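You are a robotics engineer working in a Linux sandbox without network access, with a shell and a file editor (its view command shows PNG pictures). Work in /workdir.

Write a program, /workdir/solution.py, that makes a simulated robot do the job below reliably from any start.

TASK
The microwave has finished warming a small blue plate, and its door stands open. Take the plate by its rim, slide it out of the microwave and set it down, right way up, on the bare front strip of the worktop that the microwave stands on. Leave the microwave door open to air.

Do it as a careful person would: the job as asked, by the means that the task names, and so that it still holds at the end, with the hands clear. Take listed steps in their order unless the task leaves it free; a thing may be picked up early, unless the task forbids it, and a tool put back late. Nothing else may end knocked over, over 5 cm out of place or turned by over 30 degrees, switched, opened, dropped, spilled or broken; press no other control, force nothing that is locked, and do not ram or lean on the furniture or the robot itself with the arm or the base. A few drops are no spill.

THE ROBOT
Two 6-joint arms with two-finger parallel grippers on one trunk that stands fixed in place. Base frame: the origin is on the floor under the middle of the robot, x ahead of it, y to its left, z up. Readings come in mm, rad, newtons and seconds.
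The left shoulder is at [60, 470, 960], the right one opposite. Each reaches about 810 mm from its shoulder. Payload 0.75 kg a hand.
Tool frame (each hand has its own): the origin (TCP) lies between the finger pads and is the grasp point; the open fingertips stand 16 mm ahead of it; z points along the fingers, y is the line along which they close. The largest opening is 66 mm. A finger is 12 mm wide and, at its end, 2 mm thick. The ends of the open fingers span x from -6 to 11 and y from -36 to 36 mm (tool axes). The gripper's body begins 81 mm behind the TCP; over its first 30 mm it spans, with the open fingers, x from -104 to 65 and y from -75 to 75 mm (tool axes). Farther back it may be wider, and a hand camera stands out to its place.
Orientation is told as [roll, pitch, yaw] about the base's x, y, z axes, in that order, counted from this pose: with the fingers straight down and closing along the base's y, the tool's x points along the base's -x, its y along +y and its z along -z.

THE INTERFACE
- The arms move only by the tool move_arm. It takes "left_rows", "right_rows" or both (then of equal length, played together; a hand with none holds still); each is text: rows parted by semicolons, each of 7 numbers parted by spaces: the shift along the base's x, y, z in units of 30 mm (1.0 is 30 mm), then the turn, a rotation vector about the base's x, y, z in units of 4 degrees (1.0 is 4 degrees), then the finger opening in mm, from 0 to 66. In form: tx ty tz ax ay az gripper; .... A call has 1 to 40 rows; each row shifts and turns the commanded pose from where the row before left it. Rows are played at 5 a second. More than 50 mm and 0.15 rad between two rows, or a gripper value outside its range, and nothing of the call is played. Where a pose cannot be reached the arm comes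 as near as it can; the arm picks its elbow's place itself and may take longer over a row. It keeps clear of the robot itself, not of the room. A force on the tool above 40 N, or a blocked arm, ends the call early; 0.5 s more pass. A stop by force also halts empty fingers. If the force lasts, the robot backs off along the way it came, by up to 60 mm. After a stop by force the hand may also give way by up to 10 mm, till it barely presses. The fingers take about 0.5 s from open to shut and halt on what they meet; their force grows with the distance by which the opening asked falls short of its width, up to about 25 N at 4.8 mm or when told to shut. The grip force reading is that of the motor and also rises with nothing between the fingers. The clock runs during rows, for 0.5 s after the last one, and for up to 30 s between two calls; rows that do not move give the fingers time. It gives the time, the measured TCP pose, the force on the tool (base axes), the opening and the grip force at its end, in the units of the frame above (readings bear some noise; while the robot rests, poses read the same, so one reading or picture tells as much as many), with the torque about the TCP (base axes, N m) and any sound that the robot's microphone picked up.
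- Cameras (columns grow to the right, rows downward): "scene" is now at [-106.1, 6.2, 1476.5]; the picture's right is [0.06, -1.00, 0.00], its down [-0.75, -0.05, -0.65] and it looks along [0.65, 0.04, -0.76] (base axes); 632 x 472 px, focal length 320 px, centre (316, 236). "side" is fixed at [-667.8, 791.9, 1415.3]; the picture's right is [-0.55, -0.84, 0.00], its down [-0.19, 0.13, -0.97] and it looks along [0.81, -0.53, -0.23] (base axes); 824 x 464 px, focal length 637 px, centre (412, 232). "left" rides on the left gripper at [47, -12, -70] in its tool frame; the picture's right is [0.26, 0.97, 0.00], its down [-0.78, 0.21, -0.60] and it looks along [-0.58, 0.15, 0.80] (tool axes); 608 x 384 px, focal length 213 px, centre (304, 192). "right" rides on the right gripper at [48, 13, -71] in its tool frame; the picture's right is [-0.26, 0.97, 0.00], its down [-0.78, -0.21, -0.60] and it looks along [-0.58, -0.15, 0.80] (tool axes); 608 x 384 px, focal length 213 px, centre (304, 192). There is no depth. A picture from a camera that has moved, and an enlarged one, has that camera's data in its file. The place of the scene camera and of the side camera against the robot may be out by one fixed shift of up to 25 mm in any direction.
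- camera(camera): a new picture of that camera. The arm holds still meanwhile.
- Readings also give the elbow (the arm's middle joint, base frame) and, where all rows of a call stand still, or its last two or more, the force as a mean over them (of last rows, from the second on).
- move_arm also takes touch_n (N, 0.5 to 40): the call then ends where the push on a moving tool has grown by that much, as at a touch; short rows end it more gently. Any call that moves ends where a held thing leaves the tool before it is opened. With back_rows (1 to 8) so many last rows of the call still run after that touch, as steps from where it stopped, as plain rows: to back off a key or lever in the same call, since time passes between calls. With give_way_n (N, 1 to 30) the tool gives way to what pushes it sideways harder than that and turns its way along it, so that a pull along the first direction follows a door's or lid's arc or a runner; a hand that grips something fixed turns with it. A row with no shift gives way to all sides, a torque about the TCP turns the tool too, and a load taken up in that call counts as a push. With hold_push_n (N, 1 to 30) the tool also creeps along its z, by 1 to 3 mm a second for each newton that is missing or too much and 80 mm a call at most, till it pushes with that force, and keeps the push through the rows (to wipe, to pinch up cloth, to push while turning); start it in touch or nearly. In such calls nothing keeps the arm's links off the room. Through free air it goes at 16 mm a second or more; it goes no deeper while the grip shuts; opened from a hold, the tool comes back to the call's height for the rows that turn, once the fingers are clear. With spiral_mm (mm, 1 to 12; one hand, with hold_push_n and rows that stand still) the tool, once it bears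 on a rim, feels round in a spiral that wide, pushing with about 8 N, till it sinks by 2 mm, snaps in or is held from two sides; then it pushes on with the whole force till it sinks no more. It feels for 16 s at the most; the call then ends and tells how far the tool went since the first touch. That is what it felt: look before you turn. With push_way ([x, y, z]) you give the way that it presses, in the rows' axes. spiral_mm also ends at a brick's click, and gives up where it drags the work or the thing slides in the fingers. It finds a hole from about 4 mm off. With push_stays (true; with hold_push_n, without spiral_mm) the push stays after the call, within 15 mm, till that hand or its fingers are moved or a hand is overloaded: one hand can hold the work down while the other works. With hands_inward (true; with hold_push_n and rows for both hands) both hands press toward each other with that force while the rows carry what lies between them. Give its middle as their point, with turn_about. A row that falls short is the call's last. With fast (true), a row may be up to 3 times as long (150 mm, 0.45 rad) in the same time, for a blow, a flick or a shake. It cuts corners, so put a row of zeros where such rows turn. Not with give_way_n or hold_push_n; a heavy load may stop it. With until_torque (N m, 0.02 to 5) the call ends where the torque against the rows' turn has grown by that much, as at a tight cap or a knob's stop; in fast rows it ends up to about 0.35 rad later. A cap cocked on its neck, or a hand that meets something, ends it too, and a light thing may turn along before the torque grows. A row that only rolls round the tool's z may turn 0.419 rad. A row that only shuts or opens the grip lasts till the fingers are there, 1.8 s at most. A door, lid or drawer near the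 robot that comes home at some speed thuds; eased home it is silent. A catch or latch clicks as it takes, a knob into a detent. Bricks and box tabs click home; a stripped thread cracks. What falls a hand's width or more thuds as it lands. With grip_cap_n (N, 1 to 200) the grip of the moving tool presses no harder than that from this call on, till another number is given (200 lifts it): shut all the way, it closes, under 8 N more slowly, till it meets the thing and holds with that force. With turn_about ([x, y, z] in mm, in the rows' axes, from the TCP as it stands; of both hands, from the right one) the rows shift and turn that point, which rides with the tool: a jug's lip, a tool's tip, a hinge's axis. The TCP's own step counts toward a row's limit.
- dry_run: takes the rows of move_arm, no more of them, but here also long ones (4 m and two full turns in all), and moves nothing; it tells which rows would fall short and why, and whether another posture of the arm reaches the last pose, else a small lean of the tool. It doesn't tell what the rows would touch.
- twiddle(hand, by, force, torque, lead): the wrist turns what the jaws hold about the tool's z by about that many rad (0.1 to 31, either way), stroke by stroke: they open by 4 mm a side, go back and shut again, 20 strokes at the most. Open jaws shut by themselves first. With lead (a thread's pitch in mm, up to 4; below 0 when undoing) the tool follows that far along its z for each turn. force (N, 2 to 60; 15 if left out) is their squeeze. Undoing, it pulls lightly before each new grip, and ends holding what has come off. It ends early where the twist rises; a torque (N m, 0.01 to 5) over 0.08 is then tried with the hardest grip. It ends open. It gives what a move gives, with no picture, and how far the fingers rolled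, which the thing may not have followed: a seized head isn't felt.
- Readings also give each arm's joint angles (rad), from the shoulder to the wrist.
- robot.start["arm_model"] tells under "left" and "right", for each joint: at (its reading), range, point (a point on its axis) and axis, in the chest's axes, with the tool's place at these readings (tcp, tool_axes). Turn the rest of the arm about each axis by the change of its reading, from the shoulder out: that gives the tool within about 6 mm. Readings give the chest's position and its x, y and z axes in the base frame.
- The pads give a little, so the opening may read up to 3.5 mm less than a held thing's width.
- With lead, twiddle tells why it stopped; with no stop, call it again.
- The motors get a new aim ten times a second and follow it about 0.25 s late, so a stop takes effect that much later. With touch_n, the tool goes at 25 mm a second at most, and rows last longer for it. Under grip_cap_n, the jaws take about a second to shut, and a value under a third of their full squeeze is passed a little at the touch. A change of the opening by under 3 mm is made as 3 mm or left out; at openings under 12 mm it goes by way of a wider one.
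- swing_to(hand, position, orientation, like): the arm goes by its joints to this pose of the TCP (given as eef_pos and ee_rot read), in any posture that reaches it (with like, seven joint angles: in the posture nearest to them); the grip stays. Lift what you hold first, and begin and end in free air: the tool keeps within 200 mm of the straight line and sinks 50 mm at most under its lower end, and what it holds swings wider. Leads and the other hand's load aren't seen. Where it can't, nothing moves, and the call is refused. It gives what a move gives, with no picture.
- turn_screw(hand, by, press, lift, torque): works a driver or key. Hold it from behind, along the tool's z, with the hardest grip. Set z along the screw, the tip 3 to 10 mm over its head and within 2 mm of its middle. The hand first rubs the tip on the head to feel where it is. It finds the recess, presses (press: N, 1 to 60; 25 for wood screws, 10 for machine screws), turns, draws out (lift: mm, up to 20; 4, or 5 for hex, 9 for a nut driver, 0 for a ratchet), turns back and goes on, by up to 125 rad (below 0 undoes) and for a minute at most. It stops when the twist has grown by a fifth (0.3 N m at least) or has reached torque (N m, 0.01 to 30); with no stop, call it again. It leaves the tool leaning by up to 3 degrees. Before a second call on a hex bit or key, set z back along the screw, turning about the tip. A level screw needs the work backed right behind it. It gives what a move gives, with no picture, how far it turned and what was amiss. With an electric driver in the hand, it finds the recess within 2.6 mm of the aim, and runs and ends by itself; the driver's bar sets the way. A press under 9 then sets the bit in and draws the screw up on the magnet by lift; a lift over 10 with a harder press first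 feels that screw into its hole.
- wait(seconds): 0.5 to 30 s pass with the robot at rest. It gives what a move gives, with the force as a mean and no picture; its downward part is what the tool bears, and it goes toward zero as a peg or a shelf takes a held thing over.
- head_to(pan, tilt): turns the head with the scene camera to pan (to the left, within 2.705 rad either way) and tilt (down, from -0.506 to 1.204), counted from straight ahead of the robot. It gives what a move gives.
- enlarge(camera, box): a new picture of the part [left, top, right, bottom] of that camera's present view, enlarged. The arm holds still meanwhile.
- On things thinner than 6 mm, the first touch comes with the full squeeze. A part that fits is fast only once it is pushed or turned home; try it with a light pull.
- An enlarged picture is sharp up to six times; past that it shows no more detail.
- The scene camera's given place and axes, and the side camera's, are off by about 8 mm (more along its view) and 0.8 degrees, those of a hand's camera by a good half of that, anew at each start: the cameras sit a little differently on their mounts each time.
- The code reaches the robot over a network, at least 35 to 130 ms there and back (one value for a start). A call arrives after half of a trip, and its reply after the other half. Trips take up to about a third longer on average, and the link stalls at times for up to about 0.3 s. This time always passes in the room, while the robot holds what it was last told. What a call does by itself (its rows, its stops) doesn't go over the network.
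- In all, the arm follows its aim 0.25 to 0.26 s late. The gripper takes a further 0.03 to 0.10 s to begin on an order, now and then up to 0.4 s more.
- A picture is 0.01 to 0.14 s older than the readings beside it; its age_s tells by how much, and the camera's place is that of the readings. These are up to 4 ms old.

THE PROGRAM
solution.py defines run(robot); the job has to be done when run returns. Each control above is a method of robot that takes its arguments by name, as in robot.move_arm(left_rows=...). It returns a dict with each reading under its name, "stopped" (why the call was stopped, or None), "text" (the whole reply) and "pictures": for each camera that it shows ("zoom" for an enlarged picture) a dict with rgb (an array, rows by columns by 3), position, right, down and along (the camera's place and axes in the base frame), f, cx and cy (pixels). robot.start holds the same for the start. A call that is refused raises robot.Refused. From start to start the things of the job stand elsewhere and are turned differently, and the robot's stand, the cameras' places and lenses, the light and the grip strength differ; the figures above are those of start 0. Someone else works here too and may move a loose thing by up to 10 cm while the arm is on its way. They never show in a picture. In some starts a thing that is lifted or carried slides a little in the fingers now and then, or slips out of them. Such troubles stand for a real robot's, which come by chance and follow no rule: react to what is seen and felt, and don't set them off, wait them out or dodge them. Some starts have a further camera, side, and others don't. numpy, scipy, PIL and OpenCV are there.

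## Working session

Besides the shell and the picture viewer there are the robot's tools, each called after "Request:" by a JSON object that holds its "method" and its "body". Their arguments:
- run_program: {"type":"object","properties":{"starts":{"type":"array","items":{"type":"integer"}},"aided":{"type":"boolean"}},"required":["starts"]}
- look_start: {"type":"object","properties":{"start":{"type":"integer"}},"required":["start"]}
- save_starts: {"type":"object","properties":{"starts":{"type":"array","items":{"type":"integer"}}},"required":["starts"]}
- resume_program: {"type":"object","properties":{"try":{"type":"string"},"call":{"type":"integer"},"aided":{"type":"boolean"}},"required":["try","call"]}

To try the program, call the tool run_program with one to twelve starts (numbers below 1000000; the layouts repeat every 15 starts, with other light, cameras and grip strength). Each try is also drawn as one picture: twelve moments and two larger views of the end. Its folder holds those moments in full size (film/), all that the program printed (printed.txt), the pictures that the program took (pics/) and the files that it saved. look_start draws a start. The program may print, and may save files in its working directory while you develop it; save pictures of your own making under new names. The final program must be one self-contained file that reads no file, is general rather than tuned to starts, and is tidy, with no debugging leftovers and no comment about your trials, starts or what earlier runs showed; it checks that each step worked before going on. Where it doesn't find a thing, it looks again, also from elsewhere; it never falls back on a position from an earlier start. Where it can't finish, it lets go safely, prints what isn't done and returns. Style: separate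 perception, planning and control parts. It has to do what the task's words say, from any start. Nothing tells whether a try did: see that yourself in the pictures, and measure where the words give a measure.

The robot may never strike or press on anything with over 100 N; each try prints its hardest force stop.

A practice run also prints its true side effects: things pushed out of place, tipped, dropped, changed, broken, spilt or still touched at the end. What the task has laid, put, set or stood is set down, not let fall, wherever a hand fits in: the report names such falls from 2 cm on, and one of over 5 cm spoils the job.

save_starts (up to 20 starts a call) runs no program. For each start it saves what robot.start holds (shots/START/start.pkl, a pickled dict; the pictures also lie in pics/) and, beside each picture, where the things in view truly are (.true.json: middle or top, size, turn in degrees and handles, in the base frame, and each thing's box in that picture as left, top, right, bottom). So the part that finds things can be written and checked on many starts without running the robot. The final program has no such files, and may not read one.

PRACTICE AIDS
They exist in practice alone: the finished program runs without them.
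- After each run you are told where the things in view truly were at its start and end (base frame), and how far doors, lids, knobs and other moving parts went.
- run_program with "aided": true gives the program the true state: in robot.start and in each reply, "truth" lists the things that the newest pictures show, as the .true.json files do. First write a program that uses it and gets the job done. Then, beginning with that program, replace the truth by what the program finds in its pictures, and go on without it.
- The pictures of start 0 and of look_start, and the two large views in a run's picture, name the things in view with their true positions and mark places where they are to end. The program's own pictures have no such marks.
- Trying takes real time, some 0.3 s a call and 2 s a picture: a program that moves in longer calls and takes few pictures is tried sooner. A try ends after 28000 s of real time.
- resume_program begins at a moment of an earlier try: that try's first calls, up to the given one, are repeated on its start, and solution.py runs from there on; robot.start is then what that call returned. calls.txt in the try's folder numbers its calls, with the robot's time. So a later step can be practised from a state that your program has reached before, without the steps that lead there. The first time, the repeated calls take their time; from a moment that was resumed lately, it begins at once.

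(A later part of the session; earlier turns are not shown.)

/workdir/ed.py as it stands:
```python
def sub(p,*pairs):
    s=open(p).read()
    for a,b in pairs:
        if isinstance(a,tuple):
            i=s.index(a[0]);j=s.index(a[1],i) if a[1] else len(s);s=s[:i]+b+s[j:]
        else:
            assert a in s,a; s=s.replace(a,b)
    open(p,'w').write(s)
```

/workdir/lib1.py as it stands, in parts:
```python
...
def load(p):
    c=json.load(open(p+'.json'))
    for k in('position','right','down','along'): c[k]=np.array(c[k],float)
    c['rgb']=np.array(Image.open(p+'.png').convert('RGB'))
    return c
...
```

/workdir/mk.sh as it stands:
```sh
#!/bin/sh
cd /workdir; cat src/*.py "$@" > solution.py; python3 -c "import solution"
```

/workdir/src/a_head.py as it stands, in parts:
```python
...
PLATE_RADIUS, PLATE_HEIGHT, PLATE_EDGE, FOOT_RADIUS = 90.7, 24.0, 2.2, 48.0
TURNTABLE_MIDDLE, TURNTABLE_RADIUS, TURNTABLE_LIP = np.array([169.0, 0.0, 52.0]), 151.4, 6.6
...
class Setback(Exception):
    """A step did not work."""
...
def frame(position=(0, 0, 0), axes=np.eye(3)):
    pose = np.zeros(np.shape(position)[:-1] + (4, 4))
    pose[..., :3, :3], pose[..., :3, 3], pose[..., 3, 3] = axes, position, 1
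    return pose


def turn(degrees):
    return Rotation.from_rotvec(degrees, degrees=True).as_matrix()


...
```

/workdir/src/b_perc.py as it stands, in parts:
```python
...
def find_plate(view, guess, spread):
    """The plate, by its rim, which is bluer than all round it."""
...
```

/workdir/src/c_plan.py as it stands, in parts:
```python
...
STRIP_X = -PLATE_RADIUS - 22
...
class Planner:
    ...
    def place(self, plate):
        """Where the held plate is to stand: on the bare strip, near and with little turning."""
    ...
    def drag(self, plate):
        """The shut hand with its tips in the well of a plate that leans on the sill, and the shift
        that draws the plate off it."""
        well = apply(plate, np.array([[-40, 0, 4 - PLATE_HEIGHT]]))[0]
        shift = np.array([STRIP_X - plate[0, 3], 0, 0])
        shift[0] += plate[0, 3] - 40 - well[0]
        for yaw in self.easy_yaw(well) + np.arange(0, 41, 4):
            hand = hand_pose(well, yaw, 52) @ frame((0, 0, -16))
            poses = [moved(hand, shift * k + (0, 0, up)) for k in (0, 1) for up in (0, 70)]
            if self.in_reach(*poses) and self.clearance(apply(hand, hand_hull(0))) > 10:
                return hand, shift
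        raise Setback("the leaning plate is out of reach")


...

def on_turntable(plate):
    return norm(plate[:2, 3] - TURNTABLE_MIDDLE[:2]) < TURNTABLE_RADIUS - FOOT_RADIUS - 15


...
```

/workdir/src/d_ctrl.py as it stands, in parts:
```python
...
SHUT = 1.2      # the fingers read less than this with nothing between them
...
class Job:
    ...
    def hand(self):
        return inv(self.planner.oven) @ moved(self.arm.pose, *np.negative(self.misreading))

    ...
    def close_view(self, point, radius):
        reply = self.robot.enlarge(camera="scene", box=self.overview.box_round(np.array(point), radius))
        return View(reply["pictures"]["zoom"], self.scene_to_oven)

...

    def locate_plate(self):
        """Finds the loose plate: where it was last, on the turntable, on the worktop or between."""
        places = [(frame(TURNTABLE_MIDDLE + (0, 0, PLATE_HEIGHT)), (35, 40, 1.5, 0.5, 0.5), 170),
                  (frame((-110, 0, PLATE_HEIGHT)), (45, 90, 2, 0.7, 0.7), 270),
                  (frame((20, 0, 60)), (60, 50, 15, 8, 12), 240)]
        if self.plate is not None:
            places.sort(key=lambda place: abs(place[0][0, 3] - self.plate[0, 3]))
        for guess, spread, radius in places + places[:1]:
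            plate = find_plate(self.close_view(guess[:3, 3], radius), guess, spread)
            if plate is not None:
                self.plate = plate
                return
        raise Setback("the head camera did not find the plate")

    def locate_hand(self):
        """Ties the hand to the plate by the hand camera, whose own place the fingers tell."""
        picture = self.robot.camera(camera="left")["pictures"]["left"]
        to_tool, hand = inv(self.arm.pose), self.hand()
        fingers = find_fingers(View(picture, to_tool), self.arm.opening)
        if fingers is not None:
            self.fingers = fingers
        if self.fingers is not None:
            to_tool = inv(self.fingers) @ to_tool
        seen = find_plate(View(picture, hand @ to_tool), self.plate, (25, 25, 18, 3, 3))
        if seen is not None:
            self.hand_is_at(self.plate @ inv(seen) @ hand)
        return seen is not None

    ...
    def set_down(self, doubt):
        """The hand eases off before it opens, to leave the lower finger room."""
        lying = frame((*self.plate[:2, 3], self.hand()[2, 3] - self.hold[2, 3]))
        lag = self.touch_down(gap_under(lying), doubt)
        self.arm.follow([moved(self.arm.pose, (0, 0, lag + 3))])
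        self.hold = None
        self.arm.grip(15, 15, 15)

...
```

```bash
cd /workdir && sed -n '/DROPPED/,$p' runs/020_start26/trace.txt | sed 's/  */ /g' | cut -c1-150 | head -70
```

```text
>> DROPPED 45
30 move 6 [-62.5 -10.2 101.6 8.8 11.4 -0. ] F [13 -6 -6] g 30.2 0 q [0.97, -0.89] TRUE [57. 6. 76.] 0
31 move 2 [-63.4 -9.2 125.7 8.8 11.6 -0.2] F [ 0 -3 -13] g 30.2 0 q [1.06, -0.83] TRUE [57. 6. 76.] 0
 32 locate_plate [59.7 8.1 74.3 0. -0. ] q 1.00/0.75 TRUE [57. 6. 76.] 0
 33 locate_hand True [-65.7 -13. 121. 8.8 13. -0. ] q 1.00/0.77 mis [-25.4 9.8 -0.2 0.4 -1.5 0. ] fing [-5.4 1.7 1.2] TRUE [57. 6. 76.] 0
 33 grasp [ 5. 26. 40.]
34 move 4 [-64.7 -3.2 108.2 5.3 25.9 -0.4] F [ 1 -3 -10] g 40.0 0 q [1.33, -0.5] TRUE [57. 6. 76.] 0
 35 locate_plate [61. 8.5 73.4 0. -0.1] q 0.99/0.72 TRUE [57. 6. 76.] 0
 36 locate_hand True [-64.3 -2.2 109.1 5.2 25.3 -0.4] q 0.99/0.74 mis [-25.8 8.8 -1. 0.4 -1. 0. ] fing [-5.4 1.7 1.2] TRUE [57. 6. 76.] 0
37 move 2 [-52.3 -0.8 88.9 5.3 26.9 -0.1] F [-13 2 0] g 40.0 0 q [1.21, -0.48] TRUE [57. 6. 76.] 0
 38 locate_plate [60.8 8.4 73.6 0. -0.1] q 0.99/0.78 TRUE [57. 6. 76.] 0
 39 locate_hand True [-53.3 0.1 88.2 5.2 27.3 -0.1] q 0.99/0.67 mis [-24.8 8. -0.4 0.5 -1.4 0. ] fing [-5.4 1.7 1.2] TRUE [57. 6. 76.] 0
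40 move 4 [-26.5 -0. 84. 4.6 26.1 0.3] F [-12 1 0] g 40.0 0 q [1.05, -0.47] TRUE [57. 6. 76.] 0
41 move 3 [-10.1 2.2 81.5 5.3 25.8 -0.5] F [-12 2 1] g 40.0 0 q [1.02, -0.47] TRUE [57. 6. 76.] 0
 42 locate_hand True [-8.7 4.9 79.3 5.7 25.9 -1.3] q 0.99/0.65 mis [-26.2 5.2 1.8 -0.3 -1.5 0. ] fing [-5.4 1.7 1.2] TRUE [57. 6. 76.] 0
43 move 7 [-8.1 4.4 76.6 5.5 26.4 -1.2] F [-11 2 0] g 4.8 33 q [1.02, -0.46] TRUE [65. 4. 82.] 3
 43 place [-112.7 10. 24. ] 13
44 move 10 [-75.9 1.2 80.2 8. 12. -0.1] F [ 14 -5 -11] g 4.8 33 q [0.87, -0.94] TRUE [ -3. 5. 102.] 15
 45 locate_held_plate True [ -4.4 5.9 101.1 -14.3 -3.8] q 1.00/0.79 hold [-74.4 4.8 -2. -0.5 26.9 1.7] TRUE [ -3. 5. 102.] 15
46 move 6 [-76.6 1.9 82.7 8.3 11.4 -0. ] F [12 -5 -9] g 29.9 1 q [0.88, -0.95] TRUE [-1. 6. 76.] 0
>> DROPPED -5
47 move 6 [-119.2 -4.7 96.2 8.3 11.1 0.1] F [12 -7 -8] g 29.8 0 q [1.08, -1.0] TRUE [-39. 5. 44.] 26
48 move 2 [-120.8 -3.8 117. 8.2 11.2 -0.2] F [ 2 -1 -12] g 29.8 0 q [1.16, -0.95] TRUE [-39. 5. 44.] 26
 49 locate_plate [-41.8 7.1 40.8 -24.9 -0.2] q 0.99/0.69 TRUE [-39. 5. 44.] 26
>> drag_off_sill
50 move 1 [-120.6 -4.9 118.2 7.9 10.8 0.5] F [ 1 -3 -8] g 0.0 26 q [1.15, -0.95] TRUE [-39. 5. 44.] 26
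51 move 9 [-80. 6.9 81.5 3. 52.9 -0.6] F [-11 3 -4] g 0.0 26 q [2.72, -0.54] TRUE [-39. 5. 44.] 26
52 move 1 [-78.7 6.9 87.6 2.6 52.2 0.1] F [ 1 -1 -10] g 0.0 26 q [2.72, -0.55] TRUE [-39. 5. 44.] 26
53 move 8 [-80.5 8.1 43.3 2.7 52.2 0.2] F [ 0 -1 7] g 0.0 26 q [2.55, -0.39] TRUE [-39. 5. 44.] 26
54 move 1 [-81. 8.3 40.3 2.9 52.3 0.1] F [ 1 -1 8] g 0.0 26 q [2.54, -0.39] TRUE [-39. 5. 44.] 26
55 move 1 [-80.6 7.9 37.2 2.9 52.2 0.1] F [2 0 8] g 0.0 26 q [2.52, -0.37] TRUE [-39. 5. 44.] 26
56 move 1 [-80.5 7.6 34.7 2.6 52.2 0.2] F [-1 -2 8] g 0.0 26 q [2.5, -0.36] TRUE [-39. 5. 44.] 26
57 move 1 [-80.6 8. 32.1 2.8 52.2 0.1] F [ 0 -1 8] g 0.0 26 q [2.48, -0.36] TRUE [-39. 5. 44.] 26
58 move 1 [-80.7 8.4 28.5 3. 52.2 0.1] F [ 1 -1 8] g 0.0 26 q [2.46, -0.35] TRUE [-39. 5. 44.] 26
59 move 1 [-80.4 7.4 25.9 2.7 52.2 0.1] F [ 2 -1 8] g 0.0 26 q [2.44, -0.34] TRUE [-39. 5. 44.] 26
60 move 1 [-80.4 7.6 22.5 2.7 52.2 0.1] F [ 0 -1 8] g 0.0 26 q [2.41, -0.32] TRUE [-39. 5. 44.] 26
61 move 1 [-80.3 7.9 19.7 2.7 52.2 0.1] F [ 0 -3 6] g 0.0 26 q [2.39, -0.32] TRUE [-39. 5. 44.] 26
62 move 1 [-80.6 7.7 17.2 2.6 52. 0.1] F [-3 -2 9] g 0.0 26 q [2.36, -0.31] TRUE [-39. 5. 44.] 26
63 move 1 [-79.6 7.7 17.3 2.6 51.7 0.2] F [-4 -2 12] g 0.0 26 q [2.34, -0.3] TRUE [-38. 5. 44.] 26
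64 move 1 [-78.8 7.7 17.3 2.5 51.2 0.4] F [-6 0 14] g 0.0 26 q [2.3, -0.29] TRUE [-37. 5. 45.] 26
65 move 17 [-154.2 4.6 10.7 0.9 48.9 1.1] F [18 -2 10] g 0.0 26 q [2.02, -0.34] TRUE [-98. 1. 45.] 27
66 move 8 [-163.2 6.8 39.6 2. 51.4 0.2] F [ 3 -2 -10] g 0.0 26 q [2.44, -0.48] TRUE [-99. 2. 24.] 0
67 move 4 [-153.9 6.4 55.7 1.5 49.1 1.1] F [ 2 2 -8] g 0.0 26 q [2.44, -0.48] TRUE [-99. 2. 24.] 0
 68 locate_plate [-103.4 2.1 26.1 -0. 0.1] q 0.99/0.72 TRUE [-99. 2. 24.] 0
 69 locate_hand True [-155.7 5.7 68. 0.3 46.5 2.2] q 0.99/0.47 mis [-24.3 5.9 -10.4 0.7 1.1 0. ] fing [-5.4 1.7 1.2] TRUE [-99. 2. 24.] 0
 69 grasp [12.6 26. 40. ]
70 move 7 [-223.7 -24.7 59.1 12.8 26. -0.5] F [2 0 6] g 40.0 0 q [1.85, -1.18] TRUE [-99. 2. 24.] 0
71 move 1 [-225.9 -25.8 61.3 12.1 25.7 0.4] F [ 7 -11 -7] g 40.0 0 q [1.85, -1.19] TRUE [-99. 2. 24.] 0
 72 locate_plate [-101.7 3. 24.2 -0.2 0.1] q 1.00/0.81 TRUE [-99. 2. 24.] 0
 73 locate_hand True [-227.7 -32.6 54.9 11.9 27.8 0.8] q 0.99/0.75 mis [-22.6 12.8 -4.1 1.5 -0.8 -0. ] fing [-5.4 1.7 1.2] TRUE [-99. 2. 24.] 0
74 move 2 [-212. -20.5 39.9 13. 25.9 -0.3] F [-2 -3 9] g 40.0 0 q [1.71, -1.13] TRUE [-99. 2. 24.] 0
 75 locate_plate [-101.6 3. 24.2 -0.2 0.1] q 1.00/0.81 TRUE [-99. 2. 24.] 0
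 76 locate_hand True [-212.9 -19.6 38.3 13.1 26.2 -0.5] q 0.99/0.67 mis [-21.7 11.9 -2.5 1.4 -1.1 -0. ] fing [-5.4 1.7 1.2] TRUE [-99. 2. 24.] 0
77 move 4 [-189.3 -16.4 35.4 12.3 25.6 0.4] F [-7 5 4] g 40.0 0 q [1.55, -1.04] TRUE [-99. 2. 24.] 0
78 move 4 [-172.2 -12.9 31.7 12.5 25.9 0.1] F [-10 7 4] g 39.9 0 q [1.45, -0.98] TRUE [-99. 2. 24.] 0
 79 locate_hand True [-172.2 -10.7 30.2 12.7 25.9 -0.4] q 0.96/0.62 mis [-21.7 9.7 -1. 0.9 -1.2 -0. ] fing [-5.4 1.7 1.2] TRUE [-99. 2. 24.] 0
80 move 7 [-172.2 -10.4 27.3 13.1 26.4 -0.7] F [-6 2 0] g 4.8 33 q [1.45, -0.97] TRUE [-94. 4. 31.] 1
 80 place [-112.7 10. 24. ] 13
81 move 8 [-142.6 -8.6 71.4 12.7 19.5 0.1] F [-10 5 -3] g 4.8 33 q [1.36, -0.99] TRUE [-64. 5. 85.] 8
 82 locate_held_plate True [-67.2 6.1 84.7 -8.1 -1.2] q 1.00/0.78 hold [-77.9 2.4 -2.1 0.3 27.7 -0.5] TRUE [-64. 5. 85.] 8
83 move 6 [-141.3 -8.8 72.8 12.8 19.3 0.2] F [-8 12 1] g 30.0 1 q [1.36, -0.99] TRUE [-62. 5. 60.] 6
>> DROPPED -65
84 move 6 [-182.2 -18.4 90.9 12.2 18.5 0.6] F [ 10 -10 -6] g 29.8 0 q [1.58, -1.14] TRUE [-79. 2. 32.] 9
85 move 2 [-183.6 -18.4 112.8 12.3 19.1 0.5] F [ 5 0 -12] g 29.8 0 q [1.65, -1.15] TRUE [-79. 2. 32.] 9
 87 locate_plate [-90.2 -0.4 38.3 -8.1 0.4] q 1.00/0.65 TRUE [-79. 2. 32.] 9
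>> drag_off_sill
88 move 1 [-183.6 -18. 113.6 12.6 19.4 0.4] F [ 4 0 -10] g 0.0 26 q [1.66, -1.15] TRUE [-79. 2. 32.] 9
89 move 8 [-137.6 -1.1 91.6 0.4 52.5 -0.6] F [-10 4 -6] g 0.0 26 q [2.69, -0.62] TRUE [-79. 2. 32.] 9
90 move 8 [-138. -0.1 47.6 0.4 52.8 -0.2] F [0 0 8] g 0.0 26 q [2.55, -0.47] TRUE [-79. 2. 32.] 9
91 move 1 [-137.6 -0.4 44.4 0.5 52.8 -0.3] F [0 0 8] g 0.0 26 q [2.54, -0.46] TRUE [-79. 2. 32.] 9
```

```bash
cd /workdir && grep -B7 -A12 'stopped in' runs/020_start0/trace.txt | sed 's/  */ /g;s/stopped in row.*TRUE/STOP TRUE/;s/stops so far.*N//' | cut -c1-150 | head -40; grep -n 'DROPPED\|locate_plate' runs/020_start0/trace.txt | sed 's/  */ /g' | tail -8
```

```text
 80 locate_hand True [-178.1 13.1 32.8 20.2 25.9 -0. ] q 0.98/0.60 mis [-14.1 -11.8 -2.2 1.2 0.9 0. ] fing [-3.2 1.8 11.8] TRUE [-109. 39. 24.] 0
81 move 7 [-177.5 13.3 31.1 20.2 26.3 0. ] F [-8 6 2] g 4.7 25 q [1.27, -0.81] TRUE [-103. 41. 28.] 5
 81 place [-112.7 20. 24. ] 19
82 move 8 [-142. -5.4 69.4 18.8 19.2 0.1] F [-13 5 0] g 5.1 25 q [1.23, -0.87] TRUE [-65. 21. 74.] 2
 83 locate_held_plate True [-68.9 20.8 76. -0.4 -2.2] q 0.98/0.81 hold [-77.7 -1.4 -5. -0.7 20.3 2. ] TRUE [-65. 21. 74.] 2
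84 move 6 [-140.9 -5.8 69.6 18.8 19.4 0.1] F [-9 6 2] g 30.0 1 q [1.23, -0.86] TRUE [-65. 21. 54.] 10
>> DROPPED -65
85 move 6 [-162.8 -12.1 78.8 18.8 19.2 0.2] F [-6 0 -1] g 30.0 0 q [1.34, -0.9] STOP TRUE [-89. 14. 42.] 22
86 move 6 [-201.5 -27.1 94.4 18.3 18.9 0.3] F [11 -8 -6] g 30.0 0 q [1.53, -1.02]  TRUE [-96. 11. 24.] 0
87 move 2 [-203.5 -25.8 118.3 18.9 19.1 0.1] F [ 4 1 -10] g 30.0 0 q [1.61, -1.03]  TRUE [-96. 11. 24.] 0
 88 locate_plate [-99.5 11.8 24.2 0. -0. ] q 0.98/0.58 TRUE [-96. 11. 24.] 0
89 move 1 [-204.3 -25.7 129.6 19. 19. 0.1] F [ 3 1 -11] g 30.0 0 q [1.65, -1.04]  TRUE [-96. 11. 24.] 0
cpu 14.9
42: 38 locate_plate [62.6 37.1 71.3 0.1 -0.4] q 0.94/0.59 TRUE [55. 32. 76.] 0
53:>> DROPPED -5
56: 49 locate_plate [-46.2 42.3 42. -24. -0.2] q 1.00/0.60 TRUE [-41. 40. 44.] 25
76: 68 locate_plate [-112.9 39.9 24.2 -0.1 -0.1] q 0.96/0.67 TRUE [-109. 39. 24.] 0
81: 72 locate_plate [-112.4 40.2 23.8 -0.1 -0.1] q 1.00/0.79 TRUE [-109. 39. 24.] 0
85: 76 locate_plate [-112.6 40.1 24. -0.1 -0.1] q 0.99/0.81 TRUE [-109. 39. 24.] 0
95:>> DROPPED -65
99: 88 locate_plate [-99.5 11.8 24.2 0. -0. ] q 0.98/0.58 TRUE [-96. 11. 24.] 0
```

```bash
cd /workdir && python3 - <<'E'
import pickle,numpy as np,glob,json
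for d in sorted(glob.glob('shots/*/start.pkl'),key=lambda p:int(p.split('/')[1])):
    r=pickle.load(open(d,'rb'))
    print(d.split('/')[1],np.round(r['right_eef_pos']).astype(int).tolist(),round(abs(np.array(r['right_ee_rot'])).max(),2),round(np.linalg.norm(r['right_ft_force'])),end=' | ')
E
python3 - <<'E'
from ed import sub
sub('/workdir/src/c_plan.py',
('''        shift = np.array([STRIP_X - plate[0, 3], 0, 0])
        shift[0] += plate[0, 3] - 40 - well[0]
''','''        shift = np.array([STRIP_X - FOOT_RADIUS - well[0], 0, 0])
'''),
("def on_turntable(plate):",'''def resting_places(x, y):
    """Where a plate last known at x, y may lie: on the turntable, across the sill, on the worktop.
    Each is a pose with its spread, the nearest first."""
    places = [(frame((np.clip(x, 45, 220), y, TURNTABLE_MIDDLE[2] + PLATE_HEIGHT)), (40, 40, 1.5, 0.5, 0.5)),
              (frame((np.clip(x, -60, 10), y, 55), turn((0, -12, 0))), (45, 30, 15, 5, 12)),
              (frame((STRIP_X, y, PLATE_HEIGHT)), (35, 50, 2, 0.7, 0.7))]
    return sorted(places, key=lambda place: abs(place[0][0, 3] - x))


def on_turntable(plate):'''))
sub('/workdir/src/d_ctrl.py',
(("    def locate_plate","    def locate_hand"),'''    def locate_plate(self):
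        """Finds the loose plate, first in close views and then in wider ones."""
        places = resting_places(*(TURNTABLE_MIDDLE[:2] if self.plate is None else self.plate[:2, 3]))
        for radius in (180, 280):
            for guess, spread in places:
                plate = find_plate(self.close_view(guess[:3, 3], radius), guess, spread)
                if plate is not None:
                    self.plate = plate
                    return
        raise Setback("the head camera did not find the plate")

'''),
('''        self.hold = None
        if SHUT <''','''        if self.hold is not None:
            self.plate, self.hold = self.hand() @ inv(self.hold), None
        if SHUT <'''))
E
cd /workdir; ./mk.sh wrap.py
```

```text
0 [308, -175, 1127] 0.01 2 | 1 [265, -118, 1126] 0.01 1 | 2 [266, -116, 1127] 0.01 2 | 3 [256, -136, 1127] 0.01 0 | 4 [300, -470, 1158] 0.01 2 | 5 [263, -122, 1127] 0.01 1 | 6 [300, -188, 1152] 0.01 1 | 7 [264, -118, 1127] 0.01 1 | 8 [259, -131, 1127] 0.01 0 | 9 [258, -131, 1148] 0.01 2 | 11 [302, -186, 1154] 0.01 1 | 12 [312, -280, 1158] 0.01 1 | 13 [290, -202, 1127] 0.01 1 | 14 [261, -126, 1127] 0.01 1 | 21 [288, -207, 1128] 0.01 0 | 24 [261, -127, 1155] 0.01 1 | 28 [301, -187, 1127] 0.01 2 | 36 [305, -180, 1128] 0.01 1 | 39 [267, -113, 1127] 0.01 0 | 40 [269, -230, 1159] 0.01 1 | 42 [315, -274, 1127] 0.01 0 | 43 [258, -133, 1127] 0.01 1 | 51 [287, -208, 1128] 0.01 1 | 54 [263, -121, 1126] 0.01 1 | 55 [314, -275, 1127] 0.01 1 | 57 [313, -276, 1127] 0.01 1 | 58 [309, -172, 1127] 0.01 1 | 70 [294, -198, 1156] 0.01 2 | 73 [292, -200, 1123] 0.02 1 | 88 [307, -178, 1150] 0.01 1 | 
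```

```bash
cd /workdir && cat mk.sh && wc -l src/*.py wrap.py && cat src/a_head.py src/b_perc.py
```

```text
#!/bin/sh
cd /workdir; cat src/*.py "$@" > solution.py; python3 -c "import solution"
   81 src/a_head.py
  180 src/b_perc.py
  214 src/c_plan.py
  360 src/d_ctrl.py
   58 wrap.py
  893 total
"""Takes a plate by its rim out of an open microwave and sets it on the worktop in front of it.

Lengths are in mm and poses are 4 x 4 matrices. Besides the base and tool frames there are:
  oven   origin on the worktop under the middle of the opening, x into the cavity, z up;
  plate  origin in the middle of the rim's upper edge, z up.
The head camera tells where the plate is in the oven frame, the hand camera where it is against
the fingers. Only these relative measures are exact enough to move by.
"""
from collections import namedtuple

import cv2
import numpy as np
from numpy.linalg import inv, norm
from scipy import ndimage
from scipy.spatial.transform import Rotation

PLATE_RADIUS, PLATE_HEIGHT, PLATE_EDGE, FOOT_RADIUS = 90.7, 24.0, 2.2, 48.0
TURNTABLE_MIDDLE, TURNTABLE_RADIUS, TURNTABLE_LIP = np.array([169.0, 0.0, 52.0]), 151.4, 6.6
WORKTOP_THICKNESS = 40.0


class Setback(Exception):
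    """A step did not work."""


# ------------------------------------------------------------------------------------- geometry

def frame(position=(0, 0, 0), axes=np.eye(3)):
    pose = np.zeros(np.shape(position)[:-1] + (4, 4))
    pose[..., :3, :3], pose[..., :3, 3], pose[..., 3, 3] = axes, position, 1
    return pose


def turn(degrees):
    return Rotation.from_rotvec(degrees, degrees=True).as_matrix()


def apply(pose, points):
    return points @ np.swapaxes(pose[..., :3, :3], -1, -2) + pose[..., None, :3, 3]


def moved(pose, shift=(0, 0, 0), degrees=(0, 0, 0)):
    """The pose shifted along, and turned in place about, the axes that it is given in."""
    return frame(pose[:3, 3] + shift, turn(degrees) @ pose[:3, :3])


def difference(start, end):
    """The shift and the turn (degrees) with which moved() takes start to end."""
    rotation = Rotation.from_matrix(end[:3, :3] @ start[:3, :3].T)
    return end[:3, 3] - start[:3, 3], rotation.as_rotvec(degrees=True)


def near(one, other, mm, degrees):
    shift, rotation = difference(one, other)
    return norm(shift) < mm and norm(rotation) < degrees


def between(start, end, mm, degrees):
    """Poses on the straight way from start (left out) to end, at most a given step apart."""
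    shift, rotation = difference(start, end)
    count = int(max(norm(shift) / mm, norm(rotation) / degrees)) + 1
    return [moved(start, shift * k / count, rotation * k / count) for k in range(1, count + 1)]


def tilt(pose):
    return np.degrees(np.arccos(np.clip(pose[2, 2], -1, 1)))


def heading(direction):
    return np.degrees(np.arctan2(direction[1], direction[0]))


def level(position, yaw):
    return frame(position, turn((0, 0, yaw)))


def ring(radius, height=0.0, count=36):
    angle = np.linspace(0, 2 * np.pi, count, endpoint=False)
    return np.c_[radius * np.cos(angle), radius * np.sin(angle), np.full(count, height)]


# ----------------------------------------------------------------------------------- perception

LIGHT, BLUE = 0, 1


class View:
    """A picture as two maps, lightness and blueness, with its camera's pose in a chosen frame."""

    def __init__(self, picture, from_base=np.eye(4)):
        axes = np.array([picture[name] for name in ("right", "down", "along")], float).T
        self.pose = from_base @ frame(picture["position"], axes)
        self.f = picture["f"]
        self.centre = np.array([picture["cx"], picture["cy"]]) - 0.5
        self.rgb = cv2.GaussianBlur(np.asarray(picture["rgb"], np.float32), (0, 0), 0.8)
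        self.size = np.array(self.rgb.shape[1::-1])
        self.maps = np.stack([np.log(self.rgb.mean(2) + 40), (self.rgb[..., 2] - self.rgb[..., 0]) / 140])

    def project(self, points):
        local = (points - self.pose[:3, 3]) @ self.pose[:3, :3]
        return self.centre + self.f * local[..., :2] / np.maximum(local[..., 2:], 1.0)

    def at_height(self, pixels, height):
        rays = np.c_[(pixels - self.centre) / self.f, np.ones(len(pixels))] @ self.pose[:3, :3].T
        return self.pose[:3, 3] + rays * (height - self.pose[2, 3]) / rays[:, 2:]

    def contains(self, pixels):
        return ((pixels >= 2) & (pixels <= self.size - 3)).all(-1)

    def index(self, pixels):
        whole = np.clip(pixels + 0.5, 0, self.size - 1).astype(int)
        return whole[..., 1], whole[..., 0]

    def lit(self, pixels):
        """Which pixels of a row of bright ones are not hidden by the black robot."""
        values = self.rgb[..., 2][self.index(pixels)]
        return values > np.clip(0.7 * np.median(values, axis=-1, keepdims=True), 60, 100)

    def edges(self, kinds, pixels, normals, reach):
        """Along each normal, where the map falls most steeply, and by how much."""
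        steps = np.arange(-reach - 1, reach + 1.01, 0.125)
        scan = pixels[:, None] + steps[:, None] * normals[:, None]
        layer = np.broadcast_to(kinds[:, None], scan.shape[:2])
        values = ndimage.map_coordinates(self.maps, [layer, scan[..., 1], scan[..., 0]],
                                         order=1, mode="nearest")
        fall = ndimage.gaussian_filter1d(values[:, :-16] - values[:, 16:], 3, axis=1)
        return scan[np.arange(len(scan)), fall.argmax(1) + 8], fall.max(1)

    def box_round(self, point, radius):
        """A box to enlarge: of the picture's shape, inside it, and radius mm to either side."""
        depth = max((point - self.pose[:3, 3]) @ self.pose[:3, 2], 1.0)
        half = self.size * np.clip(radius * self.f / depth / self.size[0], 1 / 11, 1 / 2)
        middle = np.clip(self.project(point), half, self.size - half)
        return [int(value) for value in np.r_[middle - half, middle + half]]


class Outline:
    """Edge points of a thing. Seen in a picture, the map is higher on the left of each curve."""

    def __init__(self, *curves):
        self.kinds = np.concatenate([np.full(len(points), kind) for kind, points in curves])
        self.points = np.concatenate([points for _, points in curves])
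        self.tangents = np.concatenate([np.gradient(points, axis=0) for _, points in curves])

    def seen(self, view, pose, every=1):
        """The points in the picture, and their normals toward the lower side."""
        points = self.points[::every]
        pixels = view.project(apply(pose, points))
        along = view.project(apply(pose, points + 0.01 * self.tangents[::every])) - pixels
        return pixels, along[..., ::-1] * [-1, 1] / (norm(along, axis=-1, keepdims=True) + 1e-9)

    def search(self, view, guess, spread, widest):
        """Narrows down a cloud of poses by the contrast across the outline; yields each round's best."""
        random = np.random.default_rng(0)
        cloud = random.normal(size=(8000, 6))
        every = len(self.points) // 40
        kinds = self.kinds[::every]
        for band in np.geomspace(widest, 2, 12):
            offsets = cloud * spread
            pixels, normals = self.seen(view, moved(guess, offsets[:, :3], offsets[:, 3:]), every)
            high, low = pixels - band * normals, pixels + band * normals
            contrast = view.maps[(kinds, *view.index(high))] - view.maps[(kinds, *view.index(low))]
            inside = view.contains(pixels)
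            score = (np.clip(contrast, -0.1, 0.3) * inside * view.lit(high)).sum(1)
            score = score / np.maximum(inside.sum(1), len(kinds) / 2) - 0.001 * (cloud ** 2).sum(1)
            best = cloud[np.argsort(-score)[:50]]
            yield moved(guess, *np.split(best[0] * spread, 2))
            a, b, c = best[(len(best) * random.random((3, 800)) ** 2).astype(int)]
            jitter = random.normal(size=a.shape) * np.minimum(band / spread, 0.15)
            cloud = np.r_[best, a + (b - c) * random.random((len(a), 1)) ** 2 + jitter]

    def fit(self, view, pose, guess, spread):
        """Draws the outline onto the edges. Gives the pose, the points in sight, those on an edge."""
        for reach in (12, 8, 5, 3, 2.5):
            pixels, normals = self.seen(view, pose)
            edges, fall = view.edges(self.kinds, pixels, normals, reach)
            in_sight = view.contains(pixels) & view.lit(pixels - 4 * normals)
            usable = in_sight & (fall > 0.025)

            def miss(trial):
                return ((view.project(apply(trial, self.points)) - edges) * normals).sum(-1)

            for scale in np.linspace(reach / 2, reach / 5, 5):
                error = miss(pose)
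                slope = (miss(moved(pose, *np.hsplit(0.01 * np.eye(6), 2))) - error).T / 0.01
                weight = usable / (1 + (error / scale) ** 2) / (2 * scale)
                drift = np.concatenate(difference(guess, pose))
                step = np.linalg.lstsq(np.r_[slope * weight[:, None], np.diag(1 / spread)],
                                       -np.r_[error * weight, drift / spread], rcond=None)[0]
                pose = moved(pose, step[:3], step[3:])
        return pose, in_sight, usable & (abs(miss(pose)) < 1.3)

    def find(self, view, guess, spread, widest, least):
        """The thing's pose, or None unless the share least of its outline is found.

        spread tells how far it may lie from the guess (three mm, three degrees), widest how far
        to either side of an edge (pixels) the contrast holds.
        """
        spread = np.array(spread, float)
        fits = [self.fit(view, pose, guess, spread) for pose in (guess, *self.search(view, guess, spread, widest))]
        pose, in_sight, found = self.best(view, fits, guess, spread)
        return pose if found.mean() > max(0.75 * in_sight.mean(), least) else None

    def best(self, view, fits, guess, spread):
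        return max(fits, key=lambda fit: fit[2].sum() - 0.6 * fit[1].sum())


def find_oven(view, guess, spread, widest):
    """The microwave, by the white frame of its opening, its black panel and its turntable."""
    lip = TURNTABLE_MIDDLE + ring(TURNTABLE_RADIUS, TURNTABLE_LIP, 60)[38::-1]
    outline = Outline((LIGHT, np.linspace((2.8, 160, 26.6), (2.8, -150, 26.6), 50)),
                      (LIGHT, np.linspace((-26, -184.3, 70), (-26, -184.3, 270), 40)),
                      (LIGHT, np.linspace((-26, -294.8, 270), (-26, -294.8, 120), 12)),
                      (LIGHT, np.linspace((-26, -195, 290.4), (-26, -285, 290.4), 15)),
                      (BLUE, np.linspace((2.8, 150, 270.7), (2.8, -140, 270.7), 35)),
                      (BLUE, np.linspace((2.8, 173, 90), (2.8, 173, 250), 20)),
                      (LIGHT, np.linspace((2.8, 188, 250), (2.8, 188, 60), 25)),
                      (LIGHT, lip))
    return outline.find(view, guess, spread, widest, least=0.65)


def find_plate(view, guess, spread):
    """The plate, by its rim, which is bluer than all round it."""
    camera = (inv(guess) @ view.pose)[:3, 3]
    circle = ring(PLATE_RADIUS, count=1440)
    share = np.cumsum(norm(circle - camera, axis=1) ** -1.5)
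    rim = circle[np.searchsorted(share, np.linspace(0, share[-1], 200, endpoint=False))]
    rim[:, 2] -= PLATE_EDGE * np.clip((rim @ camera - PLATE_RADIUS ** 2) / norm(camera) / 20 + 0.5, 0, 1)
    widest = np.clip(15 * view.f / norm(camera), 6, 20)
    return Outline((BLUE, rim)).find(view, guess, (*spread, 0.01), widest, least=0.3)


def find_fingers(view, opening):
    """The fingers, in a view given in the tool frame. They need a light ground behind them."""
    back, tip, inner = (np.linspace((12.1, 13.3, -8), (7.6, 3.85, 14), 16),
                        np.linspace((5.5, 0, 16), (-0.8, 0, 16), 8),
                        np.linspace((-2.8, 0.25, 14), (-17.1, 4.4, -24), 24))
    outline = Outline(*[(LIGHT, ((edge + [0, opening / 2, 0]) * [1, side, 1])[::-side])
                        for side in (-1, 1) for edge in (back, tip, inner)])
    return outline.find(view, np.eye(4), (8, 6, 10, 0.4, 0.4, 0.4), 10, least=0.9)


def find_worktop_edge(view):
    """The oven frame's x of the worktop's front, from where the slab ends over the wood below."""
    front = Outline((BLUE, np.linspace((-250, 100, -WORKTOP_THICKNESS), (-250, -150, -WORKTOP_THICKNESS))))
    pixels, normals = front.seen(view, np.eye(4))
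    edges, fall = view.edges(front.kinds, pixels, normals, 90)
    x = view.at_height(edges, -WORKTOP_THICKNESS)[:, 0]
    agreed = (abs(x - np.median(x)) < 6) & (fall > 0.08)
    return float(np.median(x)) if agreed.mean() > 0.5 else None


def find_clutter(view, edge):
    """Spots (x, y) of the worktop's front strip where a sharp outline shows that a thing lies."""
    spots = np.mgrid[edge + 15:-30:3, -300:200:3, 0:1].reshape(3, -1).T
    pixels = view.project(spots)
    smooth = ndimage.gaussian_filter(view.maps, (0, 1, 1))
    contrast = ndimage.morphological_gradient(smooth, size=(1, 5, 5)).max(0)
    return spots[(contrast[view.index(pixels)] > 0.3) | ~view.contains(pixels), :2]
```

```bash
cd /workdir && cat src/c_plan.py
```

```text
# ------------------------------------------------------------------------------------- planning

RIM_SLOPE = 19.0
SILL = 42.0
STRIP_X = -PLATE_RADIUS - 22
WRIST_UP = np.array([0.0, 0.0, 0.0, 2.2, 1.0, -0.5, 0.6])
Grasp = namedtuple("Grasp", "yaw pitch opening")

PLATE_UNDERSIDE = np.concatenate([ring(FOOT_RADIUS, -PLATE_HEIGHT), ring(56, -19), ring(65, -11),
                                  ring(78, -7), ring(PLATE_RADIUS, -PLATE_EDGE)])

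# Solids of the microwave as two corners each. The upright ones are padded.
OVEN_BOXES = np.array([[(0, -295, 0), (350, 200, SILL)],        # floor
                       [(0, -295, 268), (350, 200, 300)],       # roof
                       [(335, -295, 0), (350, 200, 300)],       # back wall
                       [(0, -295, 0), (350, -165, 300)],        # right wall
                       [(-50, -295, 0), (0, -176, 300)],        # control panel
                       [(-410, 162, 0), (350, 300, 300)]])      # left wall and open door


class Kinematics:
    """The left arm's model. Joint 2 of its seven is a dummy."""

    def __init__(self, start):
        model, chest = start["arm_model"]["left"], np.array(start["chest position"])
        self.at, self.limits = np.array(model["at"]), np.array(model["range"]).T
        self.points, self.axes = chest + model["point"], np.array(model["axis"])
        self.tool = frame(chest + model["tcp"], Rotation.from_matrix(np.array(model["tool_axes"]).T).as_matrix())
        self.shoulder = self.points[0]

    def chain(self, joints):
        links = [np.eye(4)]
        for point, axes in zip(self.points, turn(self.axes * np.degrees(joints - self.at)[:, None])):
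            links.append(links[-1] @ frame(point - axes @ point, axes))
        return np.array(links[1:])

    def pose(self, joints):
        return self.chain(joints)[-1] @ self.tool

    def solve(self, target, joints):
        """The joints that come nearest to the target, starting from the given ones."""
        for _ in range(60):
            links = self.chain(joints)
            tool = links[-1] @ self.tool
            shift, rotation = difference(tool, target)
            error = np.r_[shift / 200, np.radians(rotation)]
            if norm(error) < 2e-4:
                break
            axes = (links[:, :3, :3] @ self.axes[..., None])[..., 0]
            levers = tool[:3, 3] - apply(links, self.points[:, None])[:, 0]
            slope = np.c_[np.cross(axes, levers) / 200, axes].T
            step = slope.T @ np.linalg.solve(slope @ slope.T + 1e-3 * np.eye(6), error)
            joints = np.clip(joints + step * min(1, 0.3 / abs(step).max()), *self.limits)
        return joints

    def at_ease(self, target):
        """Whether the target is reached off the limits, wrist bent up and clear of the shoulder."""
        joints = self.solve(target, WRIST_UP)
        room = np.minimum(joints - self.limits[0], self.limits[1] - joints)
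        wrist = apply(self.chain(joints)[5], self.points[5:6])[0]
        return (near(self.pose(joints), target, 1, 0.5) and np.delete(room, 2).min() > 0.08
                and joints[5] < -0.17 and joints[4] > -0.5 and norm((wrist - self.shoulder)[:2]) > 150)


def hand_pose(position, yaw, pitch):
    """The fingers point along yaw, dip by pitch (degrees) and close in an upright plane."""
    ahead = np.array([[0, 0, 1], [-1, 0, 0], [0, -1, 0]])
    return frame(position, turn((0, 0, yaw)) @ turn((0, pitch, 0)) @ ahead)


HOLD = hand_pose((-80, 0, -6), 0, RIM_SLOPE)    # the shut hand in the plate frame


def grasp_pose(plate, grasp, back=0.0, up=0.0):
    """The open hand with its lower fingertip in the gap under the rim, or so far short of that."""
    tip = level(plate[:3, 3], grasp.yaw) @ hand_pose((-65 - back, 0, up - 16.5), 0, grasp.pitch)
    lean = frame(plate[:3, 3], plate[:3, :3]) @ frame(-plate[:3, 3])
    return lean @ tip @ frame((0, -grasp.opening / 2, -16))


def hand_hull(opening):
    """Points on the gripper behind its fingers: rail, knuckles, cameras and wrist."""
    knuckle = opening / 2 + 32
    parts = [((-22, -75, -111), (22, 75, -81)), ((-35, -knuckle, -81), (20, knuckle, -62)),
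             ((-104, -30, -130), (65, 20, -60)), ((-45, -45, -240), (45, 45, -111))]
    steps = np.mgrid[0:1:2j, 0:1:13j, 0:1:4j].reshape(3, -1).T
    return np.concatenate([low + steps * np.subtract(high, low) for low, high in parts])


class Planner:
    """Chooses poses in the oven frame."""

    def __init__(self, kinematics, oven, worktop_edge, clutter):
        self.kinematics, self.oven, self.edge, self.clutter = kinematics, oven, worktop_edge, clutter
        self.shoulder = apply(inv(oven), kinematics.shoulder[None])[0]
        self.boxes = np.r_[OVEN_BOXES, [[(worktop_edge, -1500, -900), (400, 1500, 0)]]]

    def clearance(self, points):
        """The least distance of the points from the microwave, its turntable and the worktop."""
        gaps = np.maximum(self.boxes[:, None, 0] - points, points - self.boxes[:, None, 1])
        offset = points - TURNTABLE_MIDDLE
        disc = np.c_[norm(offset[:, :2], axis=1) - TURNTABLE_RADIUS, offset[:, 2] - TURNTABLE_LIP, -points[:, 2]]
        gaps = np.r_[gaps.reshape(-1, 3), disc]
        return (norm(np.maximum(gaps, 0), axis=1) + np.minimum(gaps.max(1), 0)).min()

    def in_reach(self, *hands):
        return all(self.kinematics.at_ease(self.oven @ hand) for hand in hands)

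    def easy_yaw(self, point):
        """A hand turned a little out of the arm's plane keeps the wrist from straightening."""
        return heading(point - self.shoulder) + 13

    def way_down(self, plate):
        """Two poses in free air before the opening; from the lower the hand camera sees the plate."""
        x = max(min(plate[0, 3] - 150, -110), self.shoulder[0] + 330)
        yaw = heading((x, -30) - self.shoulder[:2])
        return hand_pose((x - 20, -30, 260), yaw, 30), hand_pose((x, -30, 150), yaw + 6, 15)

    def grasp(self, plate):
        """The flattest grasp with room for the gripper. A steeper one opens wider, so that the
        lower finger tips the plate to the same slope as it shuts."""
        easy, choices = self.easy_yaw(plate[:3, 3]), []
        for pitch, opening in ((26, 40), (28, 50), (30, 60), (33, 64)):
            for yaw in easy + np.arange(-21, 34, 3):
                grasp = Grasp(yaw, pitch, opening)
                room = self.clearance(apply(grasp_pose(plate, grasp), hand_hull(opening)))
                if room > 5:
                    choices.append((pitch + 0.5 * abs(yaw - easy) - 2 * min(room, 10), grasp))
        for _, grasp in sorted(choices):
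            if self.in_reach(grasp_pose(plate, grasp), grasp_pose(plate, grasp, 55, 25)):
                return grasp
        raise Setback("the rim of the plate is out of reach")

    def held(self, plate, hold):
        """The lowest pose over this level one with plate and gripper clear. Across the turntable's
        lip the far side is raised, so that a plate that sags in the fingers does not catch there."""
        lean = np.interp(plate[0, 3], (-60, 0, 100, 160), (0, 7, 7, 0))
        plate = plate @ frame(axes=turn((0, -lean, 0)))
        for gap in range(13, 90, 2):
            raised = moved(plate, (0, 0, gap - gap_under(plate, reach=8)))
            if self.clearance(apply(raised @ hold, hand_hull(5))) > 10:
                return raised
        raise Setback("there is no room to carry the plate")

    def on_strip(self, plate, margin=0.0):
        x, y = plate[:2, 3]
        return (self.edge + PLATE_RADIUS + margin < x < 3 - PLATE_RADIUS - margin
                and not (norm(self.clutter - (x, y), axis=1) < PLATE_RADIUS + margin).any())

    def place(self, plate):
        """Where the held plate is to stand: on the bare strip, near and with little turning."""
        y_now, yaw_now = np.clip(plate[1, 3], -45, 25), heading(plate[:3, 0])
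        choices = sorted((abs(y - y_now) + 3 * abs(yaw - yaw_now), y, yaw)
                         for y in range(-70, 51, 10) for yaw in range(-20, 41, 3))
        for _, y, yaw in choices:
            spot = level((STRIP_X, y, PLATE_HEIGHT), yaw)
            hand = spot @ HOLD
            if (self.on_strip(spot, 12) and self.clearance(apply(hand, hand_hull(5))) > 9
                    and self.in_reach(hand, moved(hand, (0, 0, 75)), *retreat(hand))):
                return spot
        raise Setback("no bare spot of the worktop is in reach")

    def way_out(self, plate, spot, hold):
        """Poses of the plate, low over the sill, from over where it is to just over the spot."""
        start = level(plate[:3, 3], heading(plate[:3, 0]))
        way = [self.held(pose, hold) for pose in [start] + between(start, spot, 15, 3)]
        for before, pose in zip(way, way[1:]):
            pose[2, 3] = max(pose[2, 3], before[2, 3] - 12)
        return way + [moved(spot, (0, 0, 14))]

    def drag(self, plate):
        """The shut hand with its tips in the well of a plate that leans on the sill, and the shift
        that draws the plate off it."""
        well = apply(plate, np.array([[-40, 0, 4 - PLATE_HEIGHT]]))[0]
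        shift = np.array([STRIP_X - FOOT_RADIUS - well[0], 0, 0])
        for yaw in self.easy_yaw(well) + np.arange(0, 41, 4):
            hand = hand_pose(well, yaw, 52) @ frame((0, 0, -16))
            poses = [moved(hand, shift * k + (0, 0, up)) for k in (0, 1) for up in (0, 70)]
            if self.in_reach(*poses) and self.clearance(apply(hand, hand_hull(0))) > 10:
                return hand, shift
        raise Setback("the leaning plate is out of reach")


def gap_under(plate, reach=0.0):
    """How far the plate is above turntable, sill or worktop, these taken wider by reach."""
    underside = apply(plate, PLATE_UNDERSIDE)
    over_turntable = norm((underside - TURNTABLE_MIDDLE)[:, :2], axis=1) < TURNTABLE_RADIUS + reach
    ground = np.select([over_turntable, underside[:, 0] > -reach], [TURNTABLE_MIDDLE[2] + TURNTABLE_LIP, SILL])
    return (underside[:, 2] - ground).min()


def resting_places(x, y):
    """Where a plate last known at x, y may lie: on the turntable, across the sill, on the worktop.
    Each is a pose with its spread, the nearest first."""
    places = [(frame((np.clip(x, 45, 220), y, TURNTABLE_MIDDLE[2] + PLATE_HEIGHT)), (40, 40, 1.5, 0.5, 0.5)),
              (frame((np.clip(x, -60, 10), y, 55), turn((0, -12, 0))), (45, 30, 15, 5, 12)),
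              (frame((STRIP_X, y, PLATE_HEIGHT)), (35, 50, 2, 0.7, 0.7))]
    return sorted(places, key=lambda place: abs(place[0][0, 3] - x))


def on_turntable(plate):
    return norm(plate[:2, 3] - TURNTABLE_MIDDLE[:2]) < TURNTABLE_RADIUS - FOOT_RADIUS - 15


def leans_on_sill(plate):
    return plate[0, 3] < 20 and plate[0, 2] < -0.07


def retreat(hand):
    """Off the rim along the fingers, then up."""
    off = hand @ frame((0, 0, -45))
    return off, moved(off, (0, 0, 25))
```

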